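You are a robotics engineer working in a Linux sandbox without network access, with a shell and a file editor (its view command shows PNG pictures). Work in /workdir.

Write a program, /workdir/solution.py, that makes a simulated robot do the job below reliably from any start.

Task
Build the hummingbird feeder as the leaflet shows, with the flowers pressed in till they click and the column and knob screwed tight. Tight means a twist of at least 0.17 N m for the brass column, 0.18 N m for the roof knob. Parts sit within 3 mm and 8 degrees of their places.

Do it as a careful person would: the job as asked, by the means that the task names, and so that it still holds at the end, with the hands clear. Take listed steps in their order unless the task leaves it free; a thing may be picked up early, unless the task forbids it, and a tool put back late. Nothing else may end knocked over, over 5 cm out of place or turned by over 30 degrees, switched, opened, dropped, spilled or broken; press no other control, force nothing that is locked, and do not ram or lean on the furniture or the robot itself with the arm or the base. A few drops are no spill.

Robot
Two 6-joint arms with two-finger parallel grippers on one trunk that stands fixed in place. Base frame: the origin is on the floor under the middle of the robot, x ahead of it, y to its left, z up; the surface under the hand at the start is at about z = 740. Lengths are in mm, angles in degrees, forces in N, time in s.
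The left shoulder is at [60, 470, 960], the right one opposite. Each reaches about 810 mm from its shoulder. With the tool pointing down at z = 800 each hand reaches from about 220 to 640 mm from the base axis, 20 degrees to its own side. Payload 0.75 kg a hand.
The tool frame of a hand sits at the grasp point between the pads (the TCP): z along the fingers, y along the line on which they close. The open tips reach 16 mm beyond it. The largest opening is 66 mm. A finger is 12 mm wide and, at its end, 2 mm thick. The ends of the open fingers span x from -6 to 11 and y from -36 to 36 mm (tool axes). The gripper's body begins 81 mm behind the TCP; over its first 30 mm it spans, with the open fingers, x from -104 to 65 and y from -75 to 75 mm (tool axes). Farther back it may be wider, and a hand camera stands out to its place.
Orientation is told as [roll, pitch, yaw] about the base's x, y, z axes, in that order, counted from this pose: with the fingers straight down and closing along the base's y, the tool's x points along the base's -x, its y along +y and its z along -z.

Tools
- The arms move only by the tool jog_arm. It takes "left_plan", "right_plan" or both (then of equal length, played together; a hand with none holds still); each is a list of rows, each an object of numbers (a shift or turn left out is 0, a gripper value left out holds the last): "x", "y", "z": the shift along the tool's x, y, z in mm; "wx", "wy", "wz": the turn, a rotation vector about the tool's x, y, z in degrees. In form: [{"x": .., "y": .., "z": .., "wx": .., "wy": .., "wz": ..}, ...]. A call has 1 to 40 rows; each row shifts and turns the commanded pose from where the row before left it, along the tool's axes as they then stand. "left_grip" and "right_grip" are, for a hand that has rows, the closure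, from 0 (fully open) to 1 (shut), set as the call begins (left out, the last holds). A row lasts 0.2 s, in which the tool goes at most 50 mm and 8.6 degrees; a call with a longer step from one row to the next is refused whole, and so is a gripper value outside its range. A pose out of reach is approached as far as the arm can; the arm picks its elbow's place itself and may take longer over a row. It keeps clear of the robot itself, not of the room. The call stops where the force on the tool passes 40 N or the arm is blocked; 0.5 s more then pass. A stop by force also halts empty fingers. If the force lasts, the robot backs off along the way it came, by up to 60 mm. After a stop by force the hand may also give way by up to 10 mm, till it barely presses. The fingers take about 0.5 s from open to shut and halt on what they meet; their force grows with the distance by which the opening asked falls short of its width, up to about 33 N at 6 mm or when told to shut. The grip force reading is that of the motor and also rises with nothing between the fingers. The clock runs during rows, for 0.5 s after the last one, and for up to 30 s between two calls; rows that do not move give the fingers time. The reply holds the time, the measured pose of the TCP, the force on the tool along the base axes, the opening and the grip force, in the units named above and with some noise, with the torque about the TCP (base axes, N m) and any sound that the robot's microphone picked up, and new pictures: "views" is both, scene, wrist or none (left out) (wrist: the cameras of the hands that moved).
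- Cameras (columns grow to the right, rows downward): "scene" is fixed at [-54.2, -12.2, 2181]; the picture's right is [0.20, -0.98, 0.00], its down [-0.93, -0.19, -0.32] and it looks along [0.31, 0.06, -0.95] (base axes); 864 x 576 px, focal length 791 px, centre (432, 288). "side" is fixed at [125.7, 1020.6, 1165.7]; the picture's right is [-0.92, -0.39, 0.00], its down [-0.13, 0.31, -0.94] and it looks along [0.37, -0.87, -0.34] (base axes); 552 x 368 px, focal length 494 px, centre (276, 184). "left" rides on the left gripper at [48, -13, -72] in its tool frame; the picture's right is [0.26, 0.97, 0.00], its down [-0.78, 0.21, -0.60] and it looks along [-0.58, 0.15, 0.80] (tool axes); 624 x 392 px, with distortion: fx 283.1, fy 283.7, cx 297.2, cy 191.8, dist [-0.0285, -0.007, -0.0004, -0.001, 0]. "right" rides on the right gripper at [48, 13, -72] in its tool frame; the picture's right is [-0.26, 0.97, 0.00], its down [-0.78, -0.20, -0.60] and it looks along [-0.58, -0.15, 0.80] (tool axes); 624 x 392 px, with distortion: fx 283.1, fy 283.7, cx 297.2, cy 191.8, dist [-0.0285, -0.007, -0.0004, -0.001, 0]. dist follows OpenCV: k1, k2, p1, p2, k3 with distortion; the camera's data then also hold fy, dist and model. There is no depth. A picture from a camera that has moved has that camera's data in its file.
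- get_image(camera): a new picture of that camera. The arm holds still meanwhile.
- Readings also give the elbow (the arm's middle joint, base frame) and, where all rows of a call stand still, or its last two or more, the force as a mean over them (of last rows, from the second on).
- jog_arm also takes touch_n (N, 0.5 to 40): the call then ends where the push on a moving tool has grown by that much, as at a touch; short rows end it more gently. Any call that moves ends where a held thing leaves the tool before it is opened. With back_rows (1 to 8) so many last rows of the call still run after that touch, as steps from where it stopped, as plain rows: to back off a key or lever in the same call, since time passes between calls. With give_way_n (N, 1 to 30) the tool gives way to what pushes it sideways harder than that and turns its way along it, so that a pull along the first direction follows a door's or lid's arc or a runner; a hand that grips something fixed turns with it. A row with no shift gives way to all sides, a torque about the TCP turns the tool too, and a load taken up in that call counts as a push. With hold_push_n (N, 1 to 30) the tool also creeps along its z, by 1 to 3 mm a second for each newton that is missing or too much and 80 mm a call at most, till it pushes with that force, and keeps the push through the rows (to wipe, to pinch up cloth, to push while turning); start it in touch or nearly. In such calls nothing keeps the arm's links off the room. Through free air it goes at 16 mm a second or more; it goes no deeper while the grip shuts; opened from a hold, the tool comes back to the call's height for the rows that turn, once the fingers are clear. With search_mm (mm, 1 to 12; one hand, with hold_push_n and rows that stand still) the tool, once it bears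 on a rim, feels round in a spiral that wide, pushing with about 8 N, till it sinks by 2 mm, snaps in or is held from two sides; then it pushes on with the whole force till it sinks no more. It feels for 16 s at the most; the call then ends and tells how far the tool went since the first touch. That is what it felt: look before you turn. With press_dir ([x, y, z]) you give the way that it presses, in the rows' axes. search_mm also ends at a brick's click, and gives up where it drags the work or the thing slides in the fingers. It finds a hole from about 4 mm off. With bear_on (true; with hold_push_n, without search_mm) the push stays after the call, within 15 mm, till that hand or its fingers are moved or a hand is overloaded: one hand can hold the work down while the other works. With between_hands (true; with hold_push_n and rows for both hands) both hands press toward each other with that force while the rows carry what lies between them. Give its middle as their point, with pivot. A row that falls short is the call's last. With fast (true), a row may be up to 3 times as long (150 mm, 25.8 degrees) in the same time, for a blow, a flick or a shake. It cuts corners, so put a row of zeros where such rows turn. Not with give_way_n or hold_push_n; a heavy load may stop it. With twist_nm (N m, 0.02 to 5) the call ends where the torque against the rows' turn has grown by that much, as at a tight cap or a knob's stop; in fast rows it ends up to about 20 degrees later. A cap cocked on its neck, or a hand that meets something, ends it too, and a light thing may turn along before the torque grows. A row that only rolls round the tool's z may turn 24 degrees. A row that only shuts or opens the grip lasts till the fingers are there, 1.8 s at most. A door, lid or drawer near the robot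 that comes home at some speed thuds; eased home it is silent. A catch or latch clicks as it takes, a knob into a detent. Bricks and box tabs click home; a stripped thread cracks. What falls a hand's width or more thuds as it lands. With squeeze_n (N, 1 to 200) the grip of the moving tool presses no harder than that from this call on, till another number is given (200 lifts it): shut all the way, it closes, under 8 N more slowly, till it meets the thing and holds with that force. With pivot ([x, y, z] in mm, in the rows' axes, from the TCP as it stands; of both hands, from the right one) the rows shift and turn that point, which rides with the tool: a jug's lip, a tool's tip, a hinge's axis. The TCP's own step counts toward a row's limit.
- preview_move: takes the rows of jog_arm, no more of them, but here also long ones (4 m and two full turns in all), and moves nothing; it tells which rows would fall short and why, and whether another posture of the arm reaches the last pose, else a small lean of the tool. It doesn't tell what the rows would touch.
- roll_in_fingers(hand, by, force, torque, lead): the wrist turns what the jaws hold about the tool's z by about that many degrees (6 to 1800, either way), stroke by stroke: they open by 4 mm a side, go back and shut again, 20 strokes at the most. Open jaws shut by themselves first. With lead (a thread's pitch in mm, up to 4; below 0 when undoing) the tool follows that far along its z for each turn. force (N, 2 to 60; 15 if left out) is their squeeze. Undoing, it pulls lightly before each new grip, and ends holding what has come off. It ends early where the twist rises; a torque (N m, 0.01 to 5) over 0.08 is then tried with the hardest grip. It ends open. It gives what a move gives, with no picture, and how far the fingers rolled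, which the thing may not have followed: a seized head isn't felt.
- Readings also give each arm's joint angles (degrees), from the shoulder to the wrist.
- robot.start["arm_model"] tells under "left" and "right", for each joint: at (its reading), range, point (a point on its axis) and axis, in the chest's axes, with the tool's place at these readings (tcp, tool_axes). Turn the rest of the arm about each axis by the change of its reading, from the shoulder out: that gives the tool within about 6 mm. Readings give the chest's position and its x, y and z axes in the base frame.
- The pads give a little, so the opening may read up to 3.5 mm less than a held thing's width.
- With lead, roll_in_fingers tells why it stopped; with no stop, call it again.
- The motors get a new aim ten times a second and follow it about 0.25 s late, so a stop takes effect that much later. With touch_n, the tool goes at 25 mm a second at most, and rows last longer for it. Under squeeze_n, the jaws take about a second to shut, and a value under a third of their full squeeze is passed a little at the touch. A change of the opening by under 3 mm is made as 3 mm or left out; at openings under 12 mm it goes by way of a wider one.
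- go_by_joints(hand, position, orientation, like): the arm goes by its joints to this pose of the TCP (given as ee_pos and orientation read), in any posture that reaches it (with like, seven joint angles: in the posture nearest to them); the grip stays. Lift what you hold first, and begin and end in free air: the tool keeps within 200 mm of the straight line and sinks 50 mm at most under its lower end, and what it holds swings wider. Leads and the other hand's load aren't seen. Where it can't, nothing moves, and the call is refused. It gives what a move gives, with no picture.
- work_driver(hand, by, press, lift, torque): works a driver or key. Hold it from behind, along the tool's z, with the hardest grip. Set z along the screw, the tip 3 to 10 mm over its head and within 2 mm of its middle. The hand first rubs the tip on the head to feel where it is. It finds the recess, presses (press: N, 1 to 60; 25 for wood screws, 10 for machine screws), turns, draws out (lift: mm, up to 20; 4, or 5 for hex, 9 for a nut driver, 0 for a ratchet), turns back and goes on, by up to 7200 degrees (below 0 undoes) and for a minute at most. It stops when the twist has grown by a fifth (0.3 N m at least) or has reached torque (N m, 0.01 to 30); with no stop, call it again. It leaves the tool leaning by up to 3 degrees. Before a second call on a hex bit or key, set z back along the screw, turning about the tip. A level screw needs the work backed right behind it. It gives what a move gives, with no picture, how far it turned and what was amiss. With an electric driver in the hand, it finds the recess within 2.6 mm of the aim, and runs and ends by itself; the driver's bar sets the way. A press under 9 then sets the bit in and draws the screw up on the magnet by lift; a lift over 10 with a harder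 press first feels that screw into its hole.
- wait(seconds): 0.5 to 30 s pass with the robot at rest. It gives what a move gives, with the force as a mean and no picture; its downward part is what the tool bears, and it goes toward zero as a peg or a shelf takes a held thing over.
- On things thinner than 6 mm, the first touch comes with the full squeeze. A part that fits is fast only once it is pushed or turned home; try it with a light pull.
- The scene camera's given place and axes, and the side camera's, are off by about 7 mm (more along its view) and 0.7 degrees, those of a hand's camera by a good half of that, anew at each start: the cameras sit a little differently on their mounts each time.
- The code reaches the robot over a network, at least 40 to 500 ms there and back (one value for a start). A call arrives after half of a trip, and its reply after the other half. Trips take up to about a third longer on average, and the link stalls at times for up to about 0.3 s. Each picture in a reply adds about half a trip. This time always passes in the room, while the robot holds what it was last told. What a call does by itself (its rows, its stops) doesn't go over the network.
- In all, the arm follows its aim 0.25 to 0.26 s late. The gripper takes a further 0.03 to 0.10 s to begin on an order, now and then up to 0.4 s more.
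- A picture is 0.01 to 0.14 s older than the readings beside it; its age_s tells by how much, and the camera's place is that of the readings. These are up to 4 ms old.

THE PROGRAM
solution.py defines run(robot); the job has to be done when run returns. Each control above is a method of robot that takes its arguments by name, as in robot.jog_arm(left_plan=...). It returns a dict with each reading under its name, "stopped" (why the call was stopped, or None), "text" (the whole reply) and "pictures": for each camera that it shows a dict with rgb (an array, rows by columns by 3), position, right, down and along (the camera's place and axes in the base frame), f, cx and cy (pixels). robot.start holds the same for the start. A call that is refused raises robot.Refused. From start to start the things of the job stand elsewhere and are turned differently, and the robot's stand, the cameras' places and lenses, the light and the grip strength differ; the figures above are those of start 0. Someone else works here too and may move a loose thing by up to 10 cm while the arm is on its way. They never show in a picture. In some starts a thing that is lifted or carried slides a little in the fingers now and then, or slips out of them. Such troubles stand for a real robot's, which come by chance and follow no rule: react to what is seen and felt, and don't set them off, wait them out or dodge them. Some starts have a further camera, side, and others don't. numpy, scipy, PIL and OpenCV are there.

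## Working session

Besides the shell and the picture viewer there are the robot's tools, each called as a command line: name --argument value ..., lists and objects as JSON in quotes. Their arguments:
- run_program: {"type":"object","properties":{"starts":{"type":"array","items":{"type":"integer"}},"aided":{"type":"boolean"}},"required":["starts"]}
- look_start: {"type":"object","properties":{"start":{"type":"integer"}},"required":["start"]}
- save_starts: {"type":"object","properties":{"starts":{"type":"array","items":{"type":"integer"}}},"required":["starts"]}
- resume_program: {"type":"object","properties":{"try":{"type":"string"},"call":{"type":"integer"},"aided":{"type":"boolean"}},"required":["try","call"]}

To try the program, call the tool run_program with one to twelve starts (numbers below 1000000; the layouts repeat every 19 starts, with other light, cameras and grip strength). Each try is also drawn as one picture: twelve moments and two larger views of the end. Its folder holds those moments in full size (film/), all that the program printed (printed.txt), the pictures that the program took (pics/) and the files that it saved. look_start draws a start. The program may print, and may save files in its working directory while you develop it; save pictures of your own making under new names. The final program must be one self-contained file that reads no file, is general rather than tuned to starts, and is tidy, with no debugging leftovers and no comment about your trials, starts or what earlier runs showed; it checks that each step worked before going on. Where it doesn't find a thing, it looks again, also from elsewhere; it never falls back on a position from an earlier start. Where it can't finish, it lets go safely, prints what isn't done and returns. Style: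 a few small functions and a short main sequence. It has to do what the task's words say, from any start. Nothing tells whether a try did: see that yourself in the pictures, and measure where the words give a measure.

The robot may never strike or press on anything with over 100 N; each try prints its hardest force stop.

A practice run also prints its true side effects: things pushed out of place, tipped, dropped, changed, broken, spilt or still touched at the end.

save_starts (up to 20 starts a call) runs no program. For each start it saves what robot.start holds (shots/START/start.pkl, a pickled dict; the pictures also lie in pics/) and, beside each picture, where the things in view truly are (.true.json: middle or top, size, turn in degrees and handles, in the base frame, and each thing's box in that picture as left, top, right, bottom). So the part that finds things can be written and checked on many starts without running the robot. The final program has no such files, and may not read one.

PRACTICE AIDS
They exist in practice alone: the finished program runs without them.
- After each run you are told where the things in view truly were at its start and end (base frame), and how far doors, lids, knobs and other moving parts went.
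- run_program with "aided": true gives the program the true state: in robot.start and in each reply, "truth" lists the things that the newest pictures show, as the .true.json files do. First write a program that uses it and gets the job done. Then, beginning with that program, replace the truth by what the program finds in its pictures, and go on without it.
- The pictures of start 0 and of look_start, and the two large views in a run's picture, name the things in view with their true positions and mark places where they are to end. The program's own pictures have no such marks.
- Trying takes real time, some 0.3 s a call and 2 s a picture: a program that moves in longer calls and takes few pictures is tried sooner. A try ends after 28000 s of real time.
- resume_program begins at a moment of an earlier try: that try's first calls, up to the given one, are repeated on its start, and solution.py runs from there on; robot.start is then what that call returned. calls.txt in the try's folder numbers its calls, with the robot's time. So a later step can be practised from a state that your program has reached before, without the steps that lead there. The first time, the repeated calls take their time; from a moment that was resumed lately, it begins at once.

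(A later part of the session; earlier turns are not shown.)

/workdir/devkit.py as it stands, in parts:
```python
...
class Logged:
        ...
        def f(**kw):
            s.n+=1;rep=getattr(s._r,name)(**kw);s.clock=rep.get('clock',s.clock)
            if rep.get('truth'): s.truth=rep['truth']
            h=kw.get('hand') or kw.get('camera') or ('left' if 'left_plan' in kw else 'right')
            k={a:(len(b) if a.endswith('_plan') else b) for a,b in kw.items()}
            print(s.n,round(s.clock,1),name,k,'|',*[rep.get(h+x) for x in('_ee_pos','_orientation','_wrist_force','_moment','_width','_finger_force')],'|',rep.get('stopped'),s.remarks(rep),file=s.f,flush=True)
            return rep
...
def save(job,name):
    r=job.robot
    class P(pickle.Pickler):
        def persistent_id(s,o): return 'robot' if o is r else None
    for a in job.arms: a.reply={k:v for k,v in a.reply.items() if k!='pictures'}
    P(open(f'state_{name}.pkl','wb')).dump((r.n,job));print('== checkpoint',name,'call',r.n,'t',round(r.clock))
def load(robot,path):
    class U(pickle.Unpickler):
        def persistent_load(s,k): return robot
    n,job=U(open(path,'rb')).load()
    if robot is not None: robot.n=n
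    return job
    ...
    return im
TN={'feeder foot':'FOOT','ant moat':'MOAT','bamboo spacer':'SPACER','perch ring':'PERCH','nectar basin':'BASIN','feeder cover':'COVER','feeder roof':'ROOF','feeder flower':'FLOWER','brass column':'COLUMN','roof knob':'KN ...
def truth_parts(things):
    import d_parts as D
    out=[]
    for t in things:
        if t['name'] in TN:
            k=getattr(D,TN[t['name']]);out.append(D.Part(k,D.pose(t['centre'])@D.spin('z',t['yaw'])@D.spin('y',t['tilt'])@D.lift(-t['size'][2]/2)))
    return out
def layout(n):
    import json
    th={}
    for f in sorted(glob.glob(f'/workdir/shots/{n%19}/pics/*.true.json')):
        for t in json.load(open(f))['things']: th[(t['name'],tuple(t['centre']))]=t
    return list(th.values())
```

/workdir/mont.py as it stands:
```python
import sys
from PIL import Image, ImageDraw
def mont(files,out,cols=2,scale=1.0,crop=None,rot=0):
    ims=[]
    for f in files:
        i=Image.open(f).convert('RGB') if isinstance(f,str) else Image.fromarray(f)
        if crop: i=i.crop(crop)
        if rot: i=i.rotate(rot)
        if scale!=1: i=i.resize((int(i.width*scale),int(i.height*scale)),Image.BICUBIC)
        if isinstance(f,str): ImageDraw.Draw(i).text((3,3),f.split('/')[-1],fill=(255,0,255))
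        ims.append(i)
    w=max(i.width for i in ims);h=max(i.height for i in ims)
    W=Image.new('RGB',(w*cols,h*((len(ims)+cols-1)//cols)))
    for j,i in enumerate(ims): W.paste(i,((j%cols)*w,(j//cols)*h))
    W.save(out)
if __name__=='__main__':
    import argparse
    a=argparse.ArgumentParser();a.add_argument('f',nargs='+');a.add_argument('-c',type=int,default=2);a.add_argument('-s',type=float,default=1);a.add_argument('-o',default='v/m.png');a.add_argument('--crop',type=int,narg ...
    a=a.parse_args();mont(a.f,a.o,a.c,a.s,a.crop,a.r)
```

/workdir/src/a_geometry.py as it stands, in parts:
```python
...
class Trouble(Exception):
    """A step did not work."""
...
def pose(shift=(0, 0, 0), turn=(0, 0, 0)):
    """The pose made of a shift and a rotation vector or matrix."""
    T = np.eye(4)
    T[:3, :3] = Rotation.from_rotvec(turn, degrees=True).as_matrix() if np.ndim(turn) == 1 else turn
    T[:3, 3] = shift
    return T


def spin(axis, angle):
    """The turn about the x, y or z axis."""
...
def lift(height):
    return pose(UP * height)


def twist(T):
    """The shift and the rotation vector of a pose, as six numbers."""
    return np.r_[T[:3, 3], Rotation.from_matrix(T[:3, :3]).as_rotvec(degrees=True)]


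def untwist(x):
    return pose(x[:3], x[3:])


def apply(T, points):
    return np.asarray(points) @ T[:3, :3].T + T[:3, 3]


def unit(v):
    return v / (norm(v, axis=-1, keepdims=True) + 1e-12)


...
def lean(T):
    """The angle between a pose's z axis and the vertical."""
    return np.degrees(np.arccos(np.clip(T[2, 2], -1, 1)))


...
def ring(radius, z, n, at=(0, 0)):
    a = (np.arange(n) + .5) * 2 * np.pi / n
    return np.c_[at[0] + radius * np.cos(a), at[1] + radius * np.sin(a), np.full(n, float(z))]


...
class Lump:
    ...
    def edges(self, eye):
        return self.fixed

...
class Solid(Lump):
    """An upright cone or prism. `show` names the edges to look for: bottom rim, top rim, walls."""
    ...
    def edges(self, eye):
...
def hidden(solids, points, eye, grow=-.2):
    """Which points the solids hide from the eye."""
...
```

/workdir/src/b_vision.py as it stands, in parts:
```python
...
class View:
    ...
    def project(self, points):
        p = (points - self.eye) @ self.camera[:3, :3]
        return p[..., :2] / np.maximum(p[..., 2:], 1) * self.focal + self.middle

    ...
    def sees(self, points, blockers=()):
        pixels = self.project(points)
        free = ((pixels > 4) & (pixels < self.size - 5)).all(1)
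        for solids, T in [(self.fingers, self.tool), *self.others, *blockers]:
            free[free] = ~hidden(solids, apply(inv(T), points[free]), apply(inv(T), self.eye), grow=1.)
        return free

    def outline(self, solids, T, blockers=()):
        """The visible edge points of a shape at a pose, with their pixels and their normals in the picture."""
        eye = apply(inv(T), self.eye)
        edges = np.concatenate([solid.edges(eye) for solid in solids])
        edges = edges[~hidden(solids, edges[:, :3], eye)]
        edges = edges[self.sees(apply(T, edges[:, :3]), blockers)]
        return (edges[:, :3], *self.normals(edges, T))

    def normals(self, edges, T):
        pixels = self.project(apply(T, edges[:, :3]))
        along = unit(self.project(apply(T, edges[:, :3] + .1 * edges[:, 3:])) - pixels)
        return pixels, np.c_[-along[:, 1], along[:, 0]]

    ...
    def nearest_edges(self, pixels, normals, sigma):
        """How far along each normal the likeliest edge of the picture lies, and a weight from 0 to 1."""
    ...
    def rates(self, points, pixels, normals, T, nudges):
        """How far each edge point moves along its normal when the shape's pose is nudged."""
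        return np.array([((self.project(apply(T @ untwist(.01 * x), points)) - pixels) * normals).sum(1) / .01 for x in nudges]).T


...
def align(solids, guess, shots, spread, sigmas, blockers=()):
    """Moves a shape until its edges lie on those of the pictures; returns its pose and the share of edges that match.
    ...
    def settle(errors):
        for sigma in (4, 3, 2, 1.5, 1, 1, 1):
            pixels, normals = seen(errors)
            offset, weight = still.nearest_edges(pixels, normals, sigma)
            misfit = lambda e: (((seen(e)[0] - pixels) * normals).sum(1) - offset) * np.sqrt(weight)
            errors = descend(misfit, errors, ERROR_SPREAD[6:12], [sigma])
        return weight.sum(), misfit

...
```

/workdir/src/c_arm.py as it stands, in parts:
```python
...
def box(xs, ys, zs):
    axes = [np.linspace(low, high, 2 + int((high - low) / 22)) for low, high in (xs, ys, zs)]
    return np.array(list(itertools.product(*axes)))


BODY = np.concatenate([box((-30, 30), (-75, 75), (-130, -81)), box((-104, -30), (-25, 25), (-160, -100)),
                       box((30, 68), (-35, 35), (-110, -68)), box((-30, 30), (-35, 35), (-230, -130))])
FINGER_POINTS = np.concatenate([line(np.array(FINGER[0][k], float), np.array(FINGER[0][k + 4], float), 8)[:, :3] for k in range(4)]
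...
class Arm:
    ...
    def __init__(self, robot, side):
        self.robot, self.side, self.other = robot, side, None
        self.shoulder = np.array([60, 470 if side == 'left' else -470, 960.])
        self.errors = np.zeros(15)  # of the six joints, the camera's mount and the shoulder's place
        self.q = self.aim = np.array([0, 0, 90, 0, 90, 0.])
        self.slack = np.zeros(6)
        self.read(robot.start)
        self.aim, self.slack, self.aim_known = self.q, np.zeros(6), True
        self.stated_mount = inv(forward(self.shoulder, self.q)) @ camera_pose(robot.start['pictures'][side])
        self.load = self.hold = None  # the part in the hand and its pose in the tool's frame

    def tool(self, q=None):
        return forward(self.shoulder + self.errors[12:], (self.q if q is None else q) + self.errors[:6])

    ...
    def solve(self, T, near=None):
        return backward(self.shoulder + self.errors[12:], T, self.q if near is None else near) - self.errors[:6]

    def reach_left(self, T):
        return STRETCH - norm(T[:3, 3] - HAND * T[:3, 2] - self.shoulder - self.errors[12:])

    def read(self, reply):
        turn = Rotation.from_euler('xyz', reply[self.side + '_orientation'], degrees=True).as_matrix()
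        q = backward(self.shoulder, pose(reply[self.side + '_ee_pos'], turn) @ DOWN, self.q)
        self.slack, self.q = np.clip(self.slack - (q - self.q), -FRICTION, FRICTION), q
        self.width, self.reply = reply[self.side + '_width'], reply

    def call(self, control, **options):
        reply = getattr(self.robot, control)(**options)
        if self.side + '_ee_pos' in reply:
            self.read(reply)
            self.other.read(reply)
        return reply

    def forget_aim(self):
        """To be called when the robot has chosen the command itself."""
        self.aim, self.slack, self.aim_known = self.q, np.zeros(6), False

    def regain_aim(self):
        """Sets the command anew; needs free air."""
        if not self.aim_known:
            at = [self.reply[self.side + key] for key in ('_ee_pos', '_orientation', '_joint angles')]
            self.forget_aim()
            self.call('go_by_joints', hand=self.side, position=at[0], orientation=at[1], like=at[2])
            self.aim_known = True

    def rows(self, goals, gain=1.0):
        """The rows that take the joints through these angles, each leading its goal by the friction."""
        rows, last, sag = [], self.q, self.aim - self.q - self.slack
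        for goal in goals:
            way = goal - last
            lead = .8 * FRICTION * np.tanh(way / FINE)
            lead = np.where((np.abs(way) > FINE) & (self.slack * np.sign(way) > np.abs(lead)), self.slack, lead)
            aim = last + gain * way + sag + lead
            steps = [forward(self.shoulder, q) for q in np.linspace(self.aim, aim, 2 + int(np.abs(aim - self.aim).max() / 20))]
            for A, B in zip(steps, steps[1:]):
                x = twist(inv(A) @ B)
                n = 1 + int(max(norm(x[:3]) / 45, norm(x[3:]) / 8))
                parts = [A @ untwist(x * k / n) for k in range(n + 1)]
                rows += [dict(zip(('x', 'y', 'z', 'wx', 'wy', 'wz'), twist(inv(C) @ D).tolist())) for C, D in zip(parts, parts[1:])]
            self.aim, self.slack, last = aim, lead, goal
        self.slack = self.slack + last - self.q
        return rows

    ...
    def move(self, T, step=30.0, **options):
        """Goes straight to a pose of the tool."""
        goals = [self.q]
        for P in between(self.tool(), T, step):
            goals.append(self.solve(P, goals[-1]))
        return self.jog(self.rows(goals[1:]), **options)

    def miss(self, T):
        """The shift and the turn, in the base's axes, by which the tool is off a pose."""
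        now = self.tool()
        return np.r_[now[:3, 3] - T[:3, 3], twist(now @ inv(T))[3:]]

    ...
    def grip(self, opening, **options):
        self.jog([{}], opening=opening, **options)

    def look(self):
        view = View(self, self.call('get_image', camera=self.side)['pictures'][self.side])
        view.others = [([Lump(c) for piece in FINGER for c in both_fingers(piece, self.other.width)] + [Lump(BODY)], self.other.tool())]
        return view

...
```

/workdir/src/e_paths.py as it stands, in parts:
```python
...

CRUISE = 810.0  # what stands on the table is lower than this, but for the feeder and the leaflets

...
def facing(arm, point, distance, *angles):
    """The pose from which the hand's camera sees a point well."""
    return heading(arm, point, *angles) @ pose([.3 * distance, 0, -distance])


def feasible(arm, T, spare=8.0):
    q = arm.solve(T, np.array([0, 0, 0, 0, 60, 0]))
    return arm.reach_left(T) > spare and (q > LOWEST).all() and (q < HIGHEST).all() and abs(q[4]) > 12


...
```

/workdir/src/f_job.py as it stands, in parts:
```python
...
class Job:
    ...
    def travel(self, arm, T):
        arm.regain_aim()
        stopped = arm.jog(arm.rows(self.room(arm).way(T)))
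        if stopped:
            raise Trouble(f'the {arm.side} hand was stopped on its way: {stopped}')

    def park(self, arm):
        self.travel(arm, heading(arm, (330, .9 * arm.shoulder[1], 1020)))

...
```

View /workdir/v/m.png

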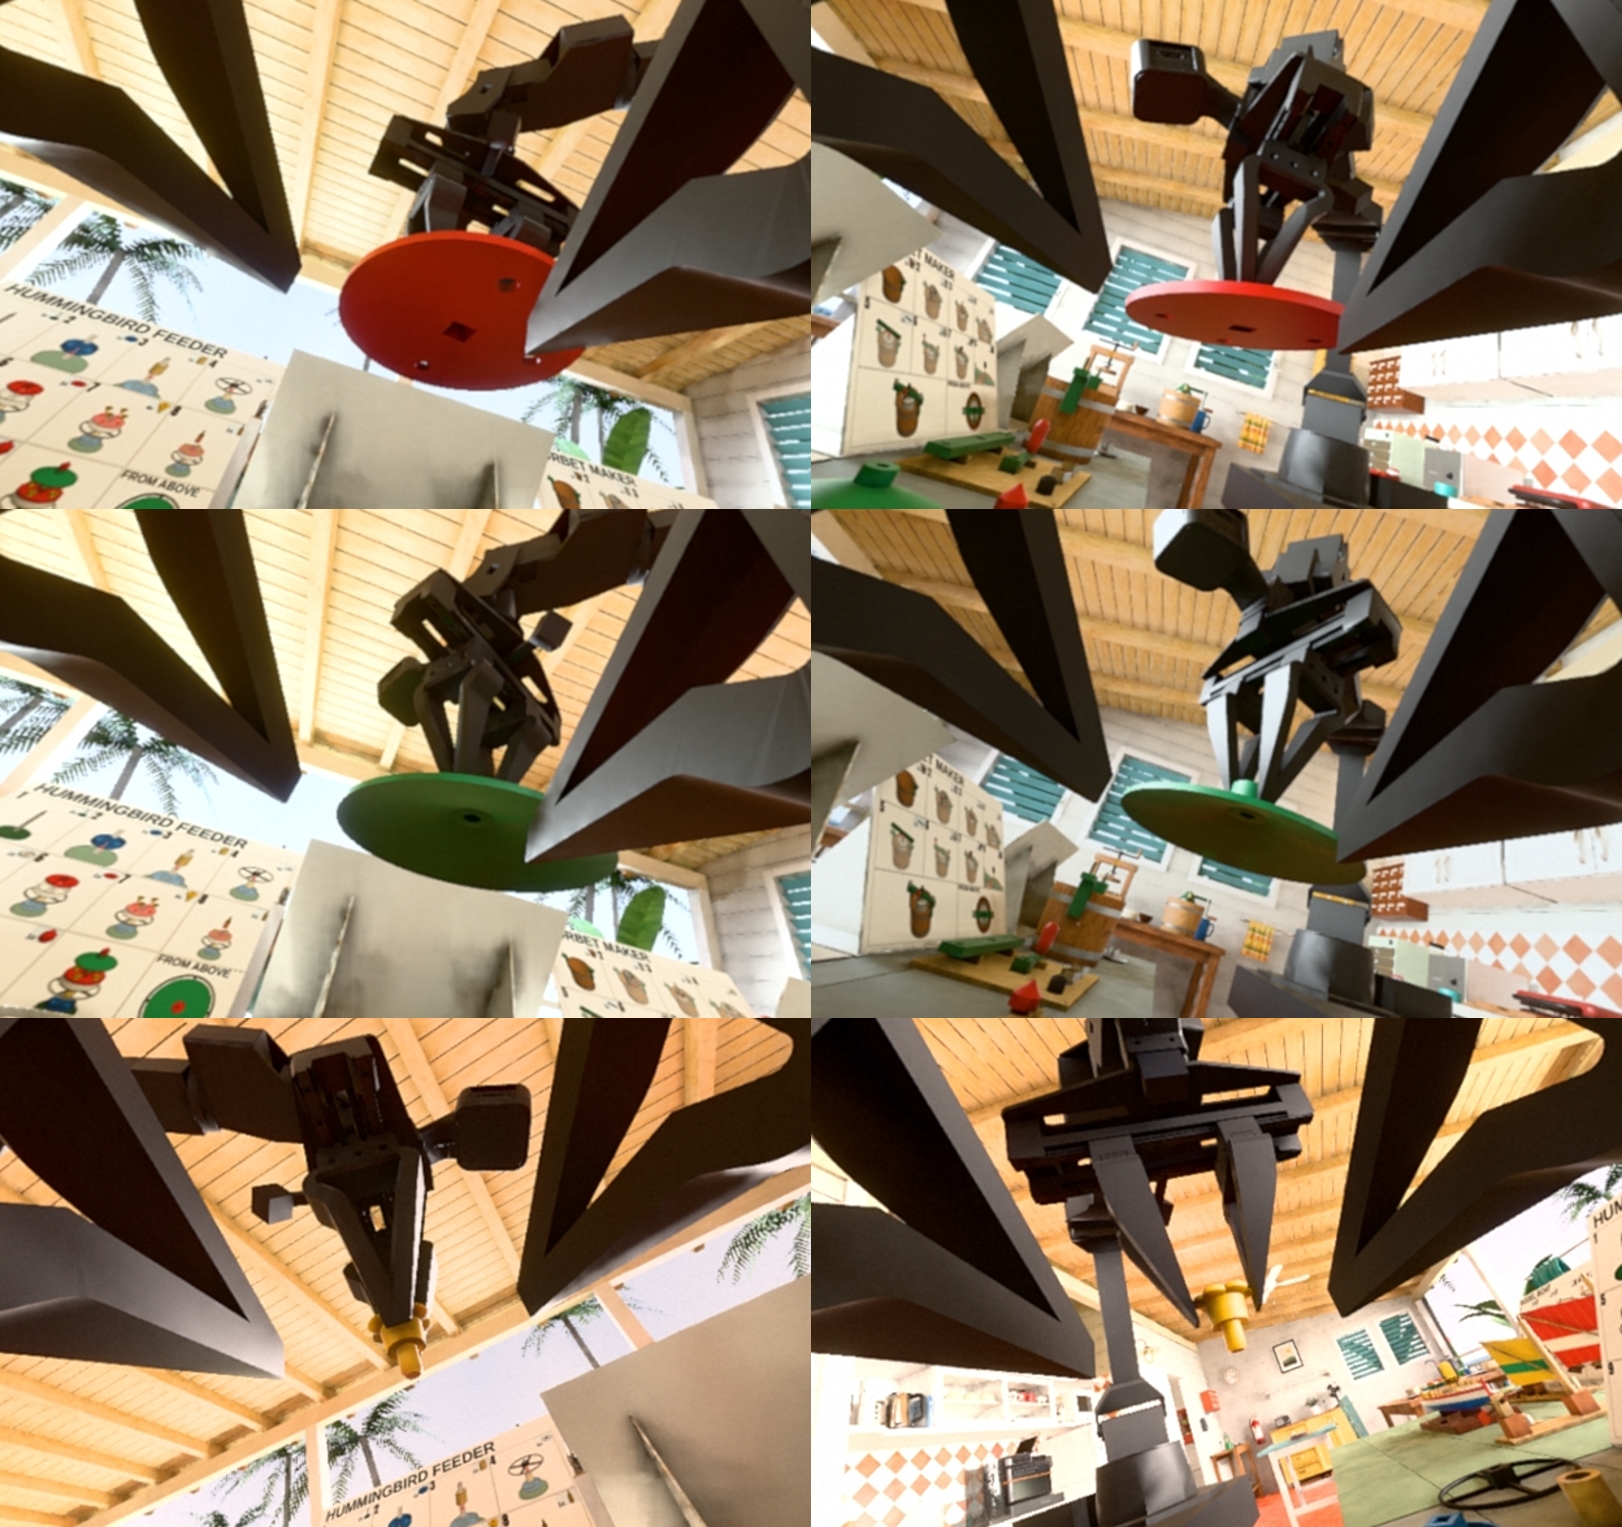

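```bash
cd /workdir && cat > gfit.py <<'E'
from devkit import *
from f_job import *
import mont
def gfit(f,par,shots,T,sigmas=(3,2,1.5,1,1,.8,.8),fixed=(),common=(2,2,2,2,2,4),each=(.7,.7,.7,.3,.3,.3),out=None,size=330,cols=5):
    keys=[k for k in par if k not in fixed];par={k:v+(1e-3 if k in keys else 0) for k,v in par.items()};n=len(shots);K=len(keys)
    x=np.zeros(6+6*n);sp=np.r_[common,np.tile(each,n)]
    for it,sg in enumerate(sigmas):
        S=f(**par);dS=[f(**{**par,k:par[k]+1e-4}) for k in keys];J=[];r=[];W=[];Ts=[]
        for i,(v,B) in enumerate(shots):
            P=B@T@untwist(x[:6])@untwist(x[6+6*i:12+6*i]);eye=apply(inv(P),v.eye);Ts.append(P)
            E=np.concatenate([s.edges(eye) for s in S]);ok=~hidden(S,E[:,:3],eye)&v.sees(apply(P,E[:,:3]))
            if ok.sum()<5: continue
            U,N=v.normals(E[ok],P);off,w=v.nearest_edges(U,N,sg);j=np.zeros((ok.sum(),len(x)+K))
            j[:,:6]=j[:,6+6*i:12+6*i]=v.rates(E[ok,:3],U,N,P,np.eye(6))
            for k,S2 in enumerate(dS):
                E2=np.concatenate([s.edges(eye) for s in S2])
                if len(E2)==len(E) and it>0: j[:,len(x)+k]=((v.project(apply(P,E2[ok,:3]))-U)*N).sum(1)/1e-4
            J.append(j);r.append(off);W.append(w/sg**2)
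        J,r,W=map(np.concatenate,(J,r,W));H=J.T@(J*W[:,None])+np.diag(np.r_[sp**-2.,np.full(K,.5)])
        d=np.linalg.solve(H,J.T@(W*r)-np.r_[x/sp**2,np.zeros(K)]);x+=d[:len(x)]
        for k,e in zip(keys,d[len(x):]): par[k]+=e
    sd=np.sqrt(np.diag(np.linalg.inv(H)))[len(x):]*.4
    print('score',(W.mean()*sg**2).round(2),x[:6],' '.join(f'{k}={par[k]:.2f}({s:.2f})' for k,s in zip(keys,sd)))
    if out is not None:
        for (v,B),P in zip(shots,Ts):
            X,U,N=v.outline(S,P)
            if len(U)<5: continue
            c=(U.min(0)+U.max(0))/2;w=int((U.max(0)-U.min(0)).max()/2+6);k=size/(2*w)
            im=cv2.warpAffine(v.rgb,np.array([[k,0,size/2-k*c[0]],[0,k,size/2-k*c[1]]]),(size,size),flags=cv2.INTER_CUBIC)
            for u in U: cv2.circle(im,tuple((((u-c)*k+size/2)*16).astype(int)),18,(0,255,255),-1,cv2.LINE_AA,4)
            out.append(im)
    return T@untwist(x[:6]),par
E
cat > t2.py <<'E'
from gfit import *
rec=pickle.load(open('runs/009_start0/rec.pkl','rb'));out=[]
def shots(i): return [(v,T) for k,tag,v,T,_ in rec if k==i and tag!='pre']
def flower(rs,hs,rb,hb,rp,d,z0,z1): return [Solid(rs,0,rs,hs,'bw'),Solid(rb,hs,rb,hb,'bw')]+[Solid(rp,z0,rp,z1,'bt',at=(d*np.cos(a),d*np.sin(a))) for a in np.radians(np.arange(0,360,60))]
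gfit(flower,dict(rs=4,hs=12,rb=8,hb=23,rp=5,d=9,z0=22,z1=25),shots(10),HERE,out=out,fixed=('hb',),common=(2,2,2,2,2,10))
def knob(rc,hc,a,h,rt,H,b): return [Solid(rc,0,rc,hc,'bw',hole=Solid(b,0,b,5,'b')),Solid(a,hc,a,h,sides=8),Solid(a,h,rt,H,'t',8)]
gfit(knob,dict(rc=9,hc=6,a=13.4,h=16,rt=2,H=30,b=4),shots(12),HERE,out=out,common=(3,3,4,3,3,10),sigmas=(5,4,3,2,1.5,1,1,1))
def col(a,h,r,H): return [Solid(a,0,a,h,sides=6),Solid(r,h,r,H,'tw')]
gfit(col,dict(a=11,h=54,r=4,H=84),shots(11)+[(v,T) for k,tag,v,T,_ in rec if k==11 and tag=='pre'],HERE,out=out,fixed=('H',))
def roof(r,t,a,h,H,b,c,ri): return [Solid(r,0,r,t,'bt',hole=Solid(ri,0,a,c,'b')),Solid(a,c,a,H,'tw',hole=Solid(b,c,b,H,'bt'))]
gfit(roof,dict(r=68,t=3.4,a=13,h=20,H=34,b=4.6,c=16,ri=66),shots(6),HERE,out=out,fixed=('h','ri'))
def cover(r,t,a,H,b,d,p): return [Solid(r,0,r,t,'bt',hole=Solid(b,0,b,H,'b',4)),Solid(a,t,a,H,'tw',4,hole=Solid(b,0,b,H,'t',4))]+[Solid(p,0,p,t,'bt',at=at) for at in((d,0),(-d,0),(0,d),(0,-d))]
gfit(cover,dict(r=63,t=4,a=13,H=20,b=6.3,d=43,p=4.2),shots(5),HERE,out=out)
mont.mont(out,'v/m.png',6,.85)
ims=[]
for i in(20,21,27,4,5,15):
    k,tag,v,T,H=rec[i];im=v.rgb.copy()
    for u in v.project(apply(H,BODY)): cv2.circle(im,tuple(u.astype(int)),1,(0,255,255),-1)
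    ims.append(im[::-1,::-1][:300,100:560].copy())
mont.mont(ims,'v/m2.png',3,1.1)
E
python3 t2.py
```

```text
score 0.55 [-0.81  0.7   0.93 -0.28  0.66 -0.44] rs=3.50(0.03) hs=11.84(0.06) rb=7.57(0.03) rp=5.18(0.02) d=8.72(0.03) z0=22.40(0.06) z1=24.33(0.07)
score 0.38 [-0.06 -0.89  1.68 -1.03 -0.18  1.02] rc=8.65(0.08) hc=5.61(0.08) a=13.09(0.05) h=16.67(0.10) rt=1.92(0.03) H=29.09(0.12) b=3.55(0.12)
score 0.63 [ 0.9   0.36 -1.22  0.02 -0.28  0.14] a=11.03(0.02) h=55.17(0.07) r=3.51(0.02)
score 0.64 [-0.27 -0.35 -0.01  0.33 -0.13 -0.04] r=67.35(0.05) t=2.97(0.04) a=12.79(0.03) H=33.91(0.08) b=4.58(0.02) c=16.82(0.08)
score 0.68 [ 0.39  0.86 -1.39 -0.64 -0.11  0.16] r=63.13(0.08) t=4.97(0.05) a=12.82(0.02) H=20.05(0.06) b=6.49(0.02) d=43.08(0.06) p=4.53(0.02)
```

View /workdir/v/m.png

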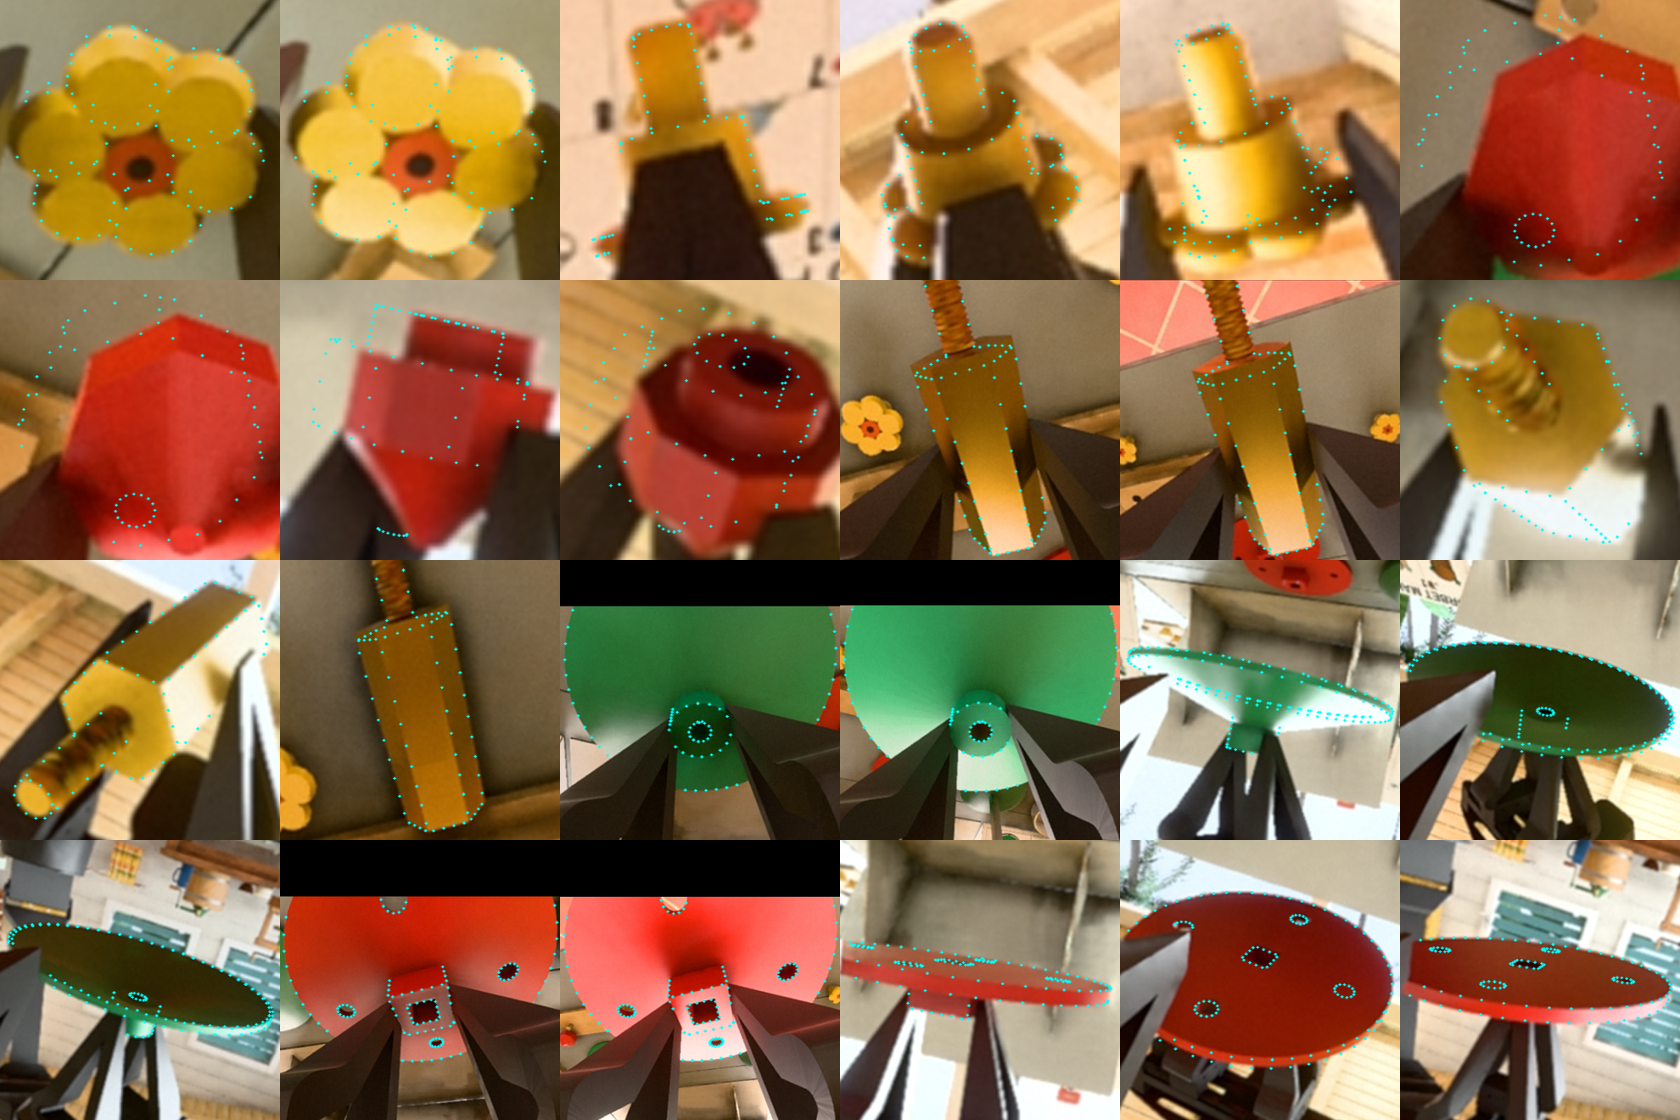

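View /workdir/v/m2.png

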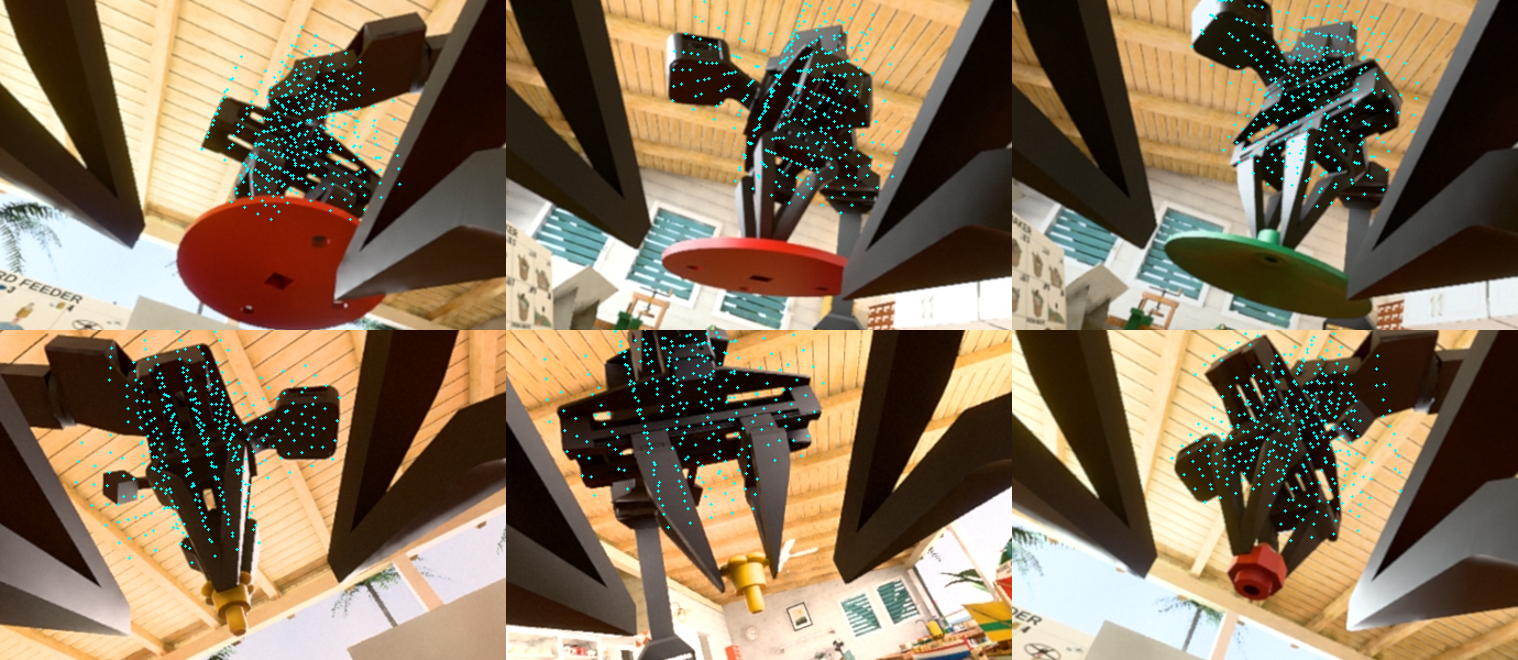

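```bash
cd /workdir
cat > t2.py <<'E'
from devkit import *
from f_job import *
SL,SR=np.array([60,470.]),np.array([60,-470.])
for n in range(19):
    P=truth_parts(layout(n));foot=[p for p in P if p.kind is FOOT][0];best=[]
    X=np.array([[x,y] for x in range(365,560,5) for y in range(-150,200,5)],float)
    d=np.maximum(norm(X-SL,axis=1),norm(X-SR,axis=1));out=[]
    for D in(115,100):
        ok=np.ones(len(X),bool)
        for p in P:
            if p is foot: continue
            c=apply(p.pose,[0,0,p.kind.height/2])[:2]
            ok&=norm(X-c,axis=1)>(D if p.kind in(FLOWER,KNOB,COLUMN) else 68+p.kind.radius)
        rx=420 if any(t['name']=='shaft cap' and t['centre'][0]>420 for t in layout(n)) else 370
        ok&=~((abs(X[:,0]-rx)<25+66)&(X[:,1]<-60+66))
        k=np.argmin(d+1e4*~ok);out.append((X[k],int(d[k]) if ok[k] else None))
    print(n,len(P),rx,foot.pose[:2,3],out,[apply(p.pose,[0,0,13])[:2].round() for p in P if p.kind is FLOWER and norm(p.pose[:2,3]-[420,0])<200])
E
python3 t2.py | sed 's/array//g; s/\.,/,/g; s/\.\]/]/g; s/  */ /g'
```

```text
0 13 420 [535. 43] [(([520, 20]), 672), (([505, 15]), 658)] [([428, 136]), ([327, -88]), ([404, 34])]
1 13 370 [457. 11] [(([445, 10]), 615), (([425, 10]), 603)] [([331, 46]), ([301, -62]), ([391, 131])]
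2 13 420 [519. 43] [(([455, 10]), 621), (([440, 10]), 612)] [([355, 171]), ([339, -14]), ([ 343, -135])]
3 13 420 [425. 57] [(([365, 10]), 568), (([365, 10]), 568)] [([ 334, -147]), ([532, 35]), ([ 382, -152])]
4 13 420 [537. 67] [(([445, 10]), 615), (([445, 10]), 615)] [([372, 136])]
5 13 370 [434. -41] [(([420, 10]), 600), (([405, 10]), 591)] [([ 303, -132])]
6 13 370 [489. 13] [(([495, 0]), 640), (([480, 0]), 630)] [([379, 19]), ([297, -1]), ([ 294, -104])]
7 13 370 [445. 58] [(([445, 35]), 635), (([430, 30]), 622)] [([341, 130]), ([331, 57])]
8 13 420 [511. 51] [(([465, 10]), 628), (([450, 10]), 618)] [([ 362, -111]), ([360, 61])]
9 13 370 [469. -82] [(([465, -60]), 667), (([465, -60]), 667)] [([ 294, -127]), ([ 356, -104])]
10 13 420 [382. 4] [(([365, 10]), 568), (([365, 10]), 568)] [([559, -42])]
11 13 370 [478. -79] [(([465, -10]), 628), (([465, -10]), 628)] [([ 345, -104]), ([ 306, -162])]
12 13 420 [508. 54] [(([465, 10]), 628), (([450, 10]), 618)] [([388, -80])]
13 13 370 [445. 67] [(([405, 85]), 653), (([390, 70]), 632)] [([374, -29]), ([293, 120]), ([ 280, -134])]
14 13 370 [463. 15] [(([465, 0]), 620), (([445, 10]), 615)] [([388, 133]), ([308, -2]), ([357, -40]), ([301, -74])]
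15 13 420 [520. -48] [(([530, 0]), 664), (([515, -5]), 657)] [([423, -46]), ([349, -57]), ([ 426, -120])]
16 13 370 [479. 1] [(([395, 25]), 597), (([385, 10]), 579)] [([ 297, -144]), ([363, -88])]
17 13 420 [516. -93] [(([515, -25]), 672), (([515, -25]), 672)] []
18 13 370 [481. -4] [(([445, 10]), 615), (([425, 10]), 603)] [([ 291, -106]), ([343, -51])]
```

```bash
cd /workdir && cat > src/d_parts.py <<'E'
from c_arm import *  # BUILD


# ---------------------------------------------------------------- the parts

class Kind:
    """The shape of a part, with its origin in the middle of its underside, and where and how wide it is gripped."""

    def __init__(self, name, solids, sides, grip, width):
        self.name, self.solids, self.sides, self.grip, self.width = name, solids, sides, grip, width
        self.height = max(solid.ends[1][1] for solid in solids)
        self.radius = max(norm(solid.at) + r for solid in solids for r, z in solid.ends)
        self.skin = np.concatenate([ring(r, z, 4 + int(r * .8), solid.at) for solid in solids
                                    for r, z in np.linspace(*solid.ends, 2 + int(norm(np.subtract(*solid.ends)) / 10))])


def hub(bottom, top):
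    return Solid(13, bottom, 13, top, 'tw', 4, hole=Solid(6.5, -1, 6.5, top, 't', 4))


def cup(radius, height):
    return Solid(radius, 0, radius, height, 'bt', hole=Solid(radius - 3.5, 4, radius - 3.5, height, 't'))


PORTS = [(43, 0), (0, 43), (-43, 0), (0, -43)]
POST, STUD = 151, 169
FOOT = Kind('foot', [Solid(60, 0, 60, 10, 'bt'), Solid(6, 10, 6, POST, 'tw', 4), Solid(3.6, POST, 3.6, STUD, 'tw')], 4, 135, 12)
MOAT = Kind('ant moat', [cup(40, 20), hub(4, 34)], 4, 28, 26)
SPACER = Kind('spacer', [Solid(15, 0, 15, 34, hole=Solid(8.8, -1, 8.8, 34, 't'))], 0, 26, 30)
PERCH = Kind('perch ring', [Solid(78, 2.5, 78, 3, 't', hole=Solid(72, -1, 72, 3, 't')), hub(0, 20)], 4, 16, 26)
BASIN = Kind('basin', [cup(61, 28), hub(4, 28)], 4, 22, 26)
COVER = Kind('cover', [Solid(63, 0, 63, 5, 'bt'), hub(5, 20)] + [Solid(4.5, 2, 4.5, 5, 't', at=at) for at in PORTS], 4, 16, 26)
ROOF = Kind('roof', [Solid(67.7, 0, 67.7, 3, 'bt'), Solid(67.7, 3, 13, 21, ''), Solid(13, 21, 13, 34, hole=Solid(4.5, 0, 4.5, 34, 't'))], 0, 31, 26)
FLOWER = Kind('flower', [Solid(3.5, 0, 3.5, 12, 'bw'), Solid(7.6, 12, 7.6, 22, 'bw')]
              + [Solid(5.2, 22.4, 5.2, 24.6, 'bt', at=at) for at in apply(spin('z', 30), ring(8.7, 0, 6))[:, :2]], 6, 24, 28)
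COLUMN = Kind('column', [Solid(11, 0, 11, 55, sides=6), Solid(3.6, 55, 3.6, 84, 'tw')], 6, 27, 23)
KNOB = Kind('knob', [Solid(8.8, 0, 8.8, 6, 'bw'), Solid(13.2, 6, 13.2, 17, sides=8), Solid(13.2, 17, 1.9, 30, 't', 8)], 8, 14, 27)


class Part:
    def __init__(self, kind, T):
        self.kind, self.pose = kind, T

    def shape(self):
        return self.kind.solids, self.pose

    def points(self):
        return apply(self.pose, self.kind.skin)
E
python3 - <<'E'
s=open('/workdir/src/c_arm.py').read()
s=s.replace('''            self.call('go_by_joints', hand=self.side, position=at[0], orientation=at[1], like=at[2])
            self.aim_known = True
''','''            self.call('go_by_joints', hand=self.side, position=at[0], orientation=at[1], like=at[2])
            self.aim_known = True
''')
a=s.index("    def forget_aim");b=s.index("    def rows(")
s=s[:a]+'''    def forget_aim(self):
        """To be called when the robot has set the command to where the hand is."""
        self.aim, self.slack = self.q, np.zeros(6)

'''+s[b:]
s=s.replace("self.aim, self.slack, self.aim_known = self.q, np.zeros(6), True","self.forget_aim()")
s=s.replace("box((-30, 30), (-75, 75), (-130, -81))","box((-30, 34), (-75, 75), (-130, -81))").replace("box((30, 68), (-35, 35), (-110, -68))","box((34, 68), (-22, 22), (-100, -70))")
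open('/workdir/src/c_arm.py','w').write(s)
s=open('/workdir/src/f_job.py').read()
s=s.replace("        arm.regain_aim()\n","")
open('/workdir/src/f_job.py','w').write(s)
E
cat > t2.py <<'E'
from devkit import *
from f_job import *
job=load(None,'runs/008_start0/state_survey.pkl');job.floor=790;L,R=job.arms
R.q=R.solve(pose([310,-60,950])@spin('z',36)@DOWN);print(R.q)
E
sed -n '150,154p' runs/009_start0/calls.log | cut -c1-200; sed -n '110,116p' runs/009_start0/calls.log | cut -c1-200; sed -n '88,93p' runs/009_start0/calls.log | cut -c1-200
```

```text
188 399.9 jog_arm {'left_plan': 40} | [195.5, -10.2, 971.8] [13.4, -64.8, -36.8] [1.2, 5.4, 0.5] [-0.04, 0.07, -0.12] 65.9 0.1 | None stops so far: 5, the hardest at 47 N
189 401.1 jog_arm {'left_plan': 2} | [193.5, -30.0, 969.2] [13.4, -64.8, -36.8] [0.4, 5.0, -0.3] [-0.07, 0.04, -0.14] 65.9 0.0 | None stops so far: 5, the hardest at 47 N
190 401.1 get_image {'camera': 'left'} | None None None None None None | None taken
191 403.9 jog_arm {'left_plan': 9} | [194.1, -33.0, 909.0] [125.6, -82.8, -151.4] [-0.6, 1.4, 6.4] [0.4, 0.6, -0.24] 65.9 0.1 | None left hand out of reach, approached as far as the arm can: row 7 (ro
192 403.9 get_image {'camera': 'left'} | None None None None None None | None taken
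148 319.1 get_image {'camera': 'right'} | None None None None None None | None taken
149 328.5 jog_arm {'left_plan': 40} | [230.5, -59.5, 955.0] [14.0, -65.3, -38.1] [0.4, 5.2, 0.3] [-0.03, 0.02, -0.15] 65.9 0.1 | None stops so far: 4, the hardest at 47 N
150 328.5 get_image {'camera': 'left'} | None None None None None None | None taken
151 332.0 jog_arm {'left_plan': 10} | [225.9, -62.9, 915.2] [149.0, -80.6, -179.7] [-0.2, 0.7, 0.3] [0.06, 0.11, 0.0] 65.9 0.0 | None stops so far: 4, the hardest at 47 N
152 332.0 get_image {'camera': 'left'} | None None None None None None | None taken
153 338.4 jog_arm {'left_plan': 40} | [287.2, 71.5, 945.1] [41.4, -19.2, -60.9] [-0.1, -0.5, 1.0] [-0.1, 0.07, -0.08] 65.9 0.2 | stopped in row 25 (left hand): the force on the tool passed its limit a
154 339.4 go_by_joints {'hand': 'left', 'position': [287.2, 71.5, 945.1], 'orientation': [41.4, -19.2, -60.9], 'like': [78.2, 20.4, 0.0, 96.1, -48.8, 69.5, 45.2]} | [287.0, 71.5, 943.9] [41.6, -19.2, 
126 290.8 jog_arm {'right_plan': 1} | [439.3, -318.9, 790.2] [-0.8, -1.5, 35.5] [2.8, 0.9, -1.8] [-0.05, 0.14, 0.04] 48.0 0.0 | None 
127 291.9 jog_arm {'right_plan': 1} | [439.5, -319.3, 790.4] [-0.8, -1.6, 35.6] [4.1, 1.3, -2.1] [-0.02, -0.05, 0.03] 48.0 0.0 | None 
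128 293.0 jog_arm {'right_plan': 1} | [438.5, -320.7, 789.7] [-0.8, -1.4, 35.6] [5.4, 3.2, -2.1] [-0.07, 0.06, 0.03] 48.0 0.1 | None 
129 294.7 jog_arm {'right_plan': 4} | [439.1, -319.4, 776.1] [-0.9, -1.6, 35.9] [-8.6, -4.7, 24.4] [0.2, 0.84, 0.14] 48.2 0.2 | None 
130 296.1 jog_arm {'right_plan': 1} | [439.1, -319.0, 776.5] [-0.9, -1.5, 36.7] [-2.7, 0.0, 3.1] [0.17, 0.05, 0.02] 48.2 0.4 | stopped in row 1 (right hand): the force on the tool passed its limit at 
131 297.1 jog_arm {'right_plan': 1} | [439.6, -319.3, 776.1] [-1.0, -1.7, 36.7] [-8.0, -2.9, 27.4] [0.24, 0.99, 0.29] 48.6 1.8 | None stops so far: 1, the hardest at 42 N
```

```bash
cd /workdir && python3 - <<'E'
s=open('/workdir/src/e_paths.py').read()
a=s.index("def feasible(")
s=s[:a]+'''def strain(arm, T):
    """How awkward a pose is for an arm: 0 if it is easy, infinite if it is out of reach."""
    spare = arm.reach_left(T)
    if spare < 7:
        return np.inf
    q = arm.solve(T, USUAL)
    if (q < LOWEST).any() or (q > HIGHEST).any() or abs(q[4]) < 10:
        return np.inf
    return max(0, 25 - spare) + max(0, 25 - abs(q[4])) + max(0, abs(q[5]) - 60) / 10 + max(0, abs(q[3]) - 45) / 10


class Room:
    """What a moving hand has to keep away from."""

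    def __init__(self, arm, things, wall, floor):
        self.arm, self.wall, self.floor = arm, wall, floor
        self.things = cKDTree(np.concatenate([np.zeros((1, 3))] + [thing.points() for thing in things if thing not in (arm.load, arm.other.load)]))
        self.partner = cKDTree(arm.other.points(arm.other.q))

    def gaps(self, points):
        """The room left to the things, the other arm, the floor of this move, the leaflets and the robot's stand."""
        x, z = points[:, 0], points[:, 2]
        return np.array([min(60, self.things.query(points, distance_upper_bound=60)[0].min()),
                         min(90, self.partner.query(points, distance_upper_bound=90)[0].min()) - 25,
                         (z - self.floor).min(), (self.wall + .25 * (z - TABLE) - x).min(), np.maximum(x - 200, z - 880).min()])

    def raised(self, T, height, pull):
        """A pose at this height over T, drawn toward the shoulder as far as the reach demands and by `pull` more."""
        T = lift(max(0, height - T[2, 3])) @ T
        wrist = T[:3, 3] - HAND * T[:3, 2] - self.arm.shoulder
        excess = norm(wrist[:2]) - np.sqrt((STRETCH - 15) ** 2 - wrist[2] ** 2)
        return pose(-unit(wrist * [1, 1, 0]) * (max(0, excess) + pull)) @ T

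    def way(self, goal):
        """Joint angles that lead from where the arm is to a pose."""
        arm, start, found = self.arm, self.arm.tool(), []
        end = arm.solve(goal, USUAL)
        enough = np.minimum(25, np.minimum(self.gaps(arm.points(arm.q)), self.gaps(arm.points(end))) - 2)
        for pulls, height in itertools.product(((0, 0), (0, 80), (80, 0), (90, 90), (180, 180)), (0, 880, 940, 1000, 1060, 1120)):
            over = [self.raised(T, height, pull) for T, pull in zip((start, goal), pulls)]
            stops = [arm.q, arm.solve(over[0]), arm.solve(over[1], end), end]
            path = [q for a, b in zip(stops, stops[1:]) for q in np.linspace(a, b, 2 + int(np.abs((b - a) * [1, 1, 1, .5, .5, .4]).max() / 3))[1:]]
            found.append(((self.gaps(np.concatenate([arm.points(q) for q in path])) - enough).min(), path))
            if found[-1][0] >= 0:
                break
        spare, path = max(found, key=lambda option: option[0])
        if spare < -10:
            raise Trouble(f'no free way for the {arm.side} hand')
        return path
'''
s=s.replace("CRUISE = 810.0","USUAL = np.array([0, 0, 90, 0, 60, 0])\nCRUISE = 800.0")
open('/workdir/src/e_paths.py','w').write(s)
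E
cat > src/g_steps.py <<'E'
from f_job import *  # BUILD

PAD = pose([3.5, 0, 8])  # the middle of the gripping pads, in the tool's frame


def grasp(kind, yaw, tilt):
    """A pose of the tool in a part's frame."""
    return lift(kind.grip) @ spin('z', yaw) @ spin('y', -tilt) @ DOWN @ inv(PAD)


def turns(kind):
    return np.arange(0, 360, 360 / (kind.sides or 24))


def plan(job, part, goals, above, arms=None):
    """The easiest arm and grasp to take a part with and to bring it to one of the goals from this far above."""
    options = []
    for arm, yaw, tilt in itertools.product(arms or job.arms, turns(part.kind), range(-40, 41, 5)):
        G = grasp(part.kind, yaw, tilt)
        cost = abs(tilt) + max(strain(arm, part.pose @ G), strain(arm, lift(40) @ part.pose @ G))
        if cost < np.inf:
            options += [(cost + max(strain(arm, goal @ G), strain(arm, lift(above) @ goal @ G)), arm, G, goal) for goal in goals]
    cost, arm, G, goal = min(options, key=lambda option: option[0])
    print('  plan', part.kind.name, arm.side, round(cost), 'tilt', round(180 - lean(G)), arm.solve(part.pose @ G, USUAL).round(), arm.solve(goal @ G, USUAL).round())  # DEV
    return arm, G, goal


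def pick(job, arm, part, G):
    job.travel(arm, part.pose @ G @ lift(-65))
    view = arm.look()
    before = part.pose
    part.pose, score = align(part.kind.solids, part.pose, [(view, HERE)], [3, 3, .7, .3, .3, 4], (3, 2, 1.5, 1, 1))
    print('  seen', twist(inv(before) @ part.pose), round(score, 2))  # DEV
    T = part.pose @ G
    arm.move(T @ lift(-25), opening=part.kind.width + 9)
    arm.settle(T @ lift(-25), height=4)
    arm.move(T, step=8)
    arm.settle(T, height=1.5)
    arm.grip(0)
    print('  gripped', arm.width, arm.miss(T))  # DEV
    arm.load, arm.hold = part, inv(arm.tool()) @ part.pose
    arm.move(lift(45) @ arm.tool())


def check_hold(arm):
    view = arm.look()
    before = arm.hold
    arm.hold, score = align(arm.load.kind.solids, arm.hold, [(view, view.tool)], [2, 2, 2, 3, 3, 3], (3, 2, 1.5, 1, 1))
    print('  hold', twist(inv(before) @ arm.hold), round(score, 2), arm.width)  # DEV
    return view


def release(arm, back=60):
    part = arm.load
    part.pose = arm.tool() @ arm.hold
    arm.grip(part.kind.width + 9)
    arm.load = None


def vantage(job, arm, point, distance, tilts):
    """A pose from which this arm looks at a point, with the hand clear of everything."""
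    room, options = job.room(arm), []
    for tilt, swing in itertools.product(tilts, range(-60, 61, 15)):
        T = facing(arm, point, distance, tilt, swing, -swing)
        if strain(arm, T) < np.inf:
            options.append((strain(arm, T) + abs(swing) / 10 + 2 * max(0, 30 - room.gaps(arm.points(arm.solve(T, USUAL))).min()), T))
    return min(options, key=lambda option: option[0])[1]
E
cat > solution.py <<'E'
import sys
sys.path.insert(0,'/workdir')
from devkit import *
from g_steps import *
def run(robot):
    R=Logged(robot);job=load(R,'/workdir/runs/008_start0/state_survey.pkl');job.floor=CRUISE;job.wall=625
    job.parts=truth_parts(layout(0))
    for p,T in zip(job.parts,pickle.load(open('/workdir/v/poses0.pkl','rb'))): p.pose=T
    L,Rt=job.arms;foot=job.part(FOOT);job.park(Rt)
    z=foot.pose[2,3]
    arm,G,goal=plan(job,foot,[pose([520,12,z],[0,0,45+90*k]) for k in range(4)],45)
    pick(job,arm,foot,G);check_hold(arm)
    job.travel(arm,lift(40)@goal@inv(arm.hold));T=goal@inv(arm.hold)
    arm.move(lift(8)@T,step=8);arm.settle(lift(8)@T);arm.move(lift(-1)@T,step=3);print(arm.miss(T),arm.reply[arm.side+'_wrist_force'])
    release(arm);arm.move(arm.tool()@lift(-70),opening=66)
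    job.shots=[]
    for arm in job.arms:
        job.park(arm.other)
        for d,tilts in((45,[30]),(45,[55]),(45,[80]),(130,[40])):
            job.travel(arm,vantage(job,arm,apply(foot.pose,[0,0,155 if d<100 else 90]),d,tilts));job.shots.append((arm.look(),HERE))
    for sh in(job.shots[:4],job.shots[4:],job.shots):
        T,s=align(FOOT.solids,foot.pose,sh,[3,3,3,.3,.3,4],(4,3,2,1.5,1,1));print(twist(inv(goal)@T),s)
    foot.pose=T;save(job,'foot')
E
```

```text
(no output)
```

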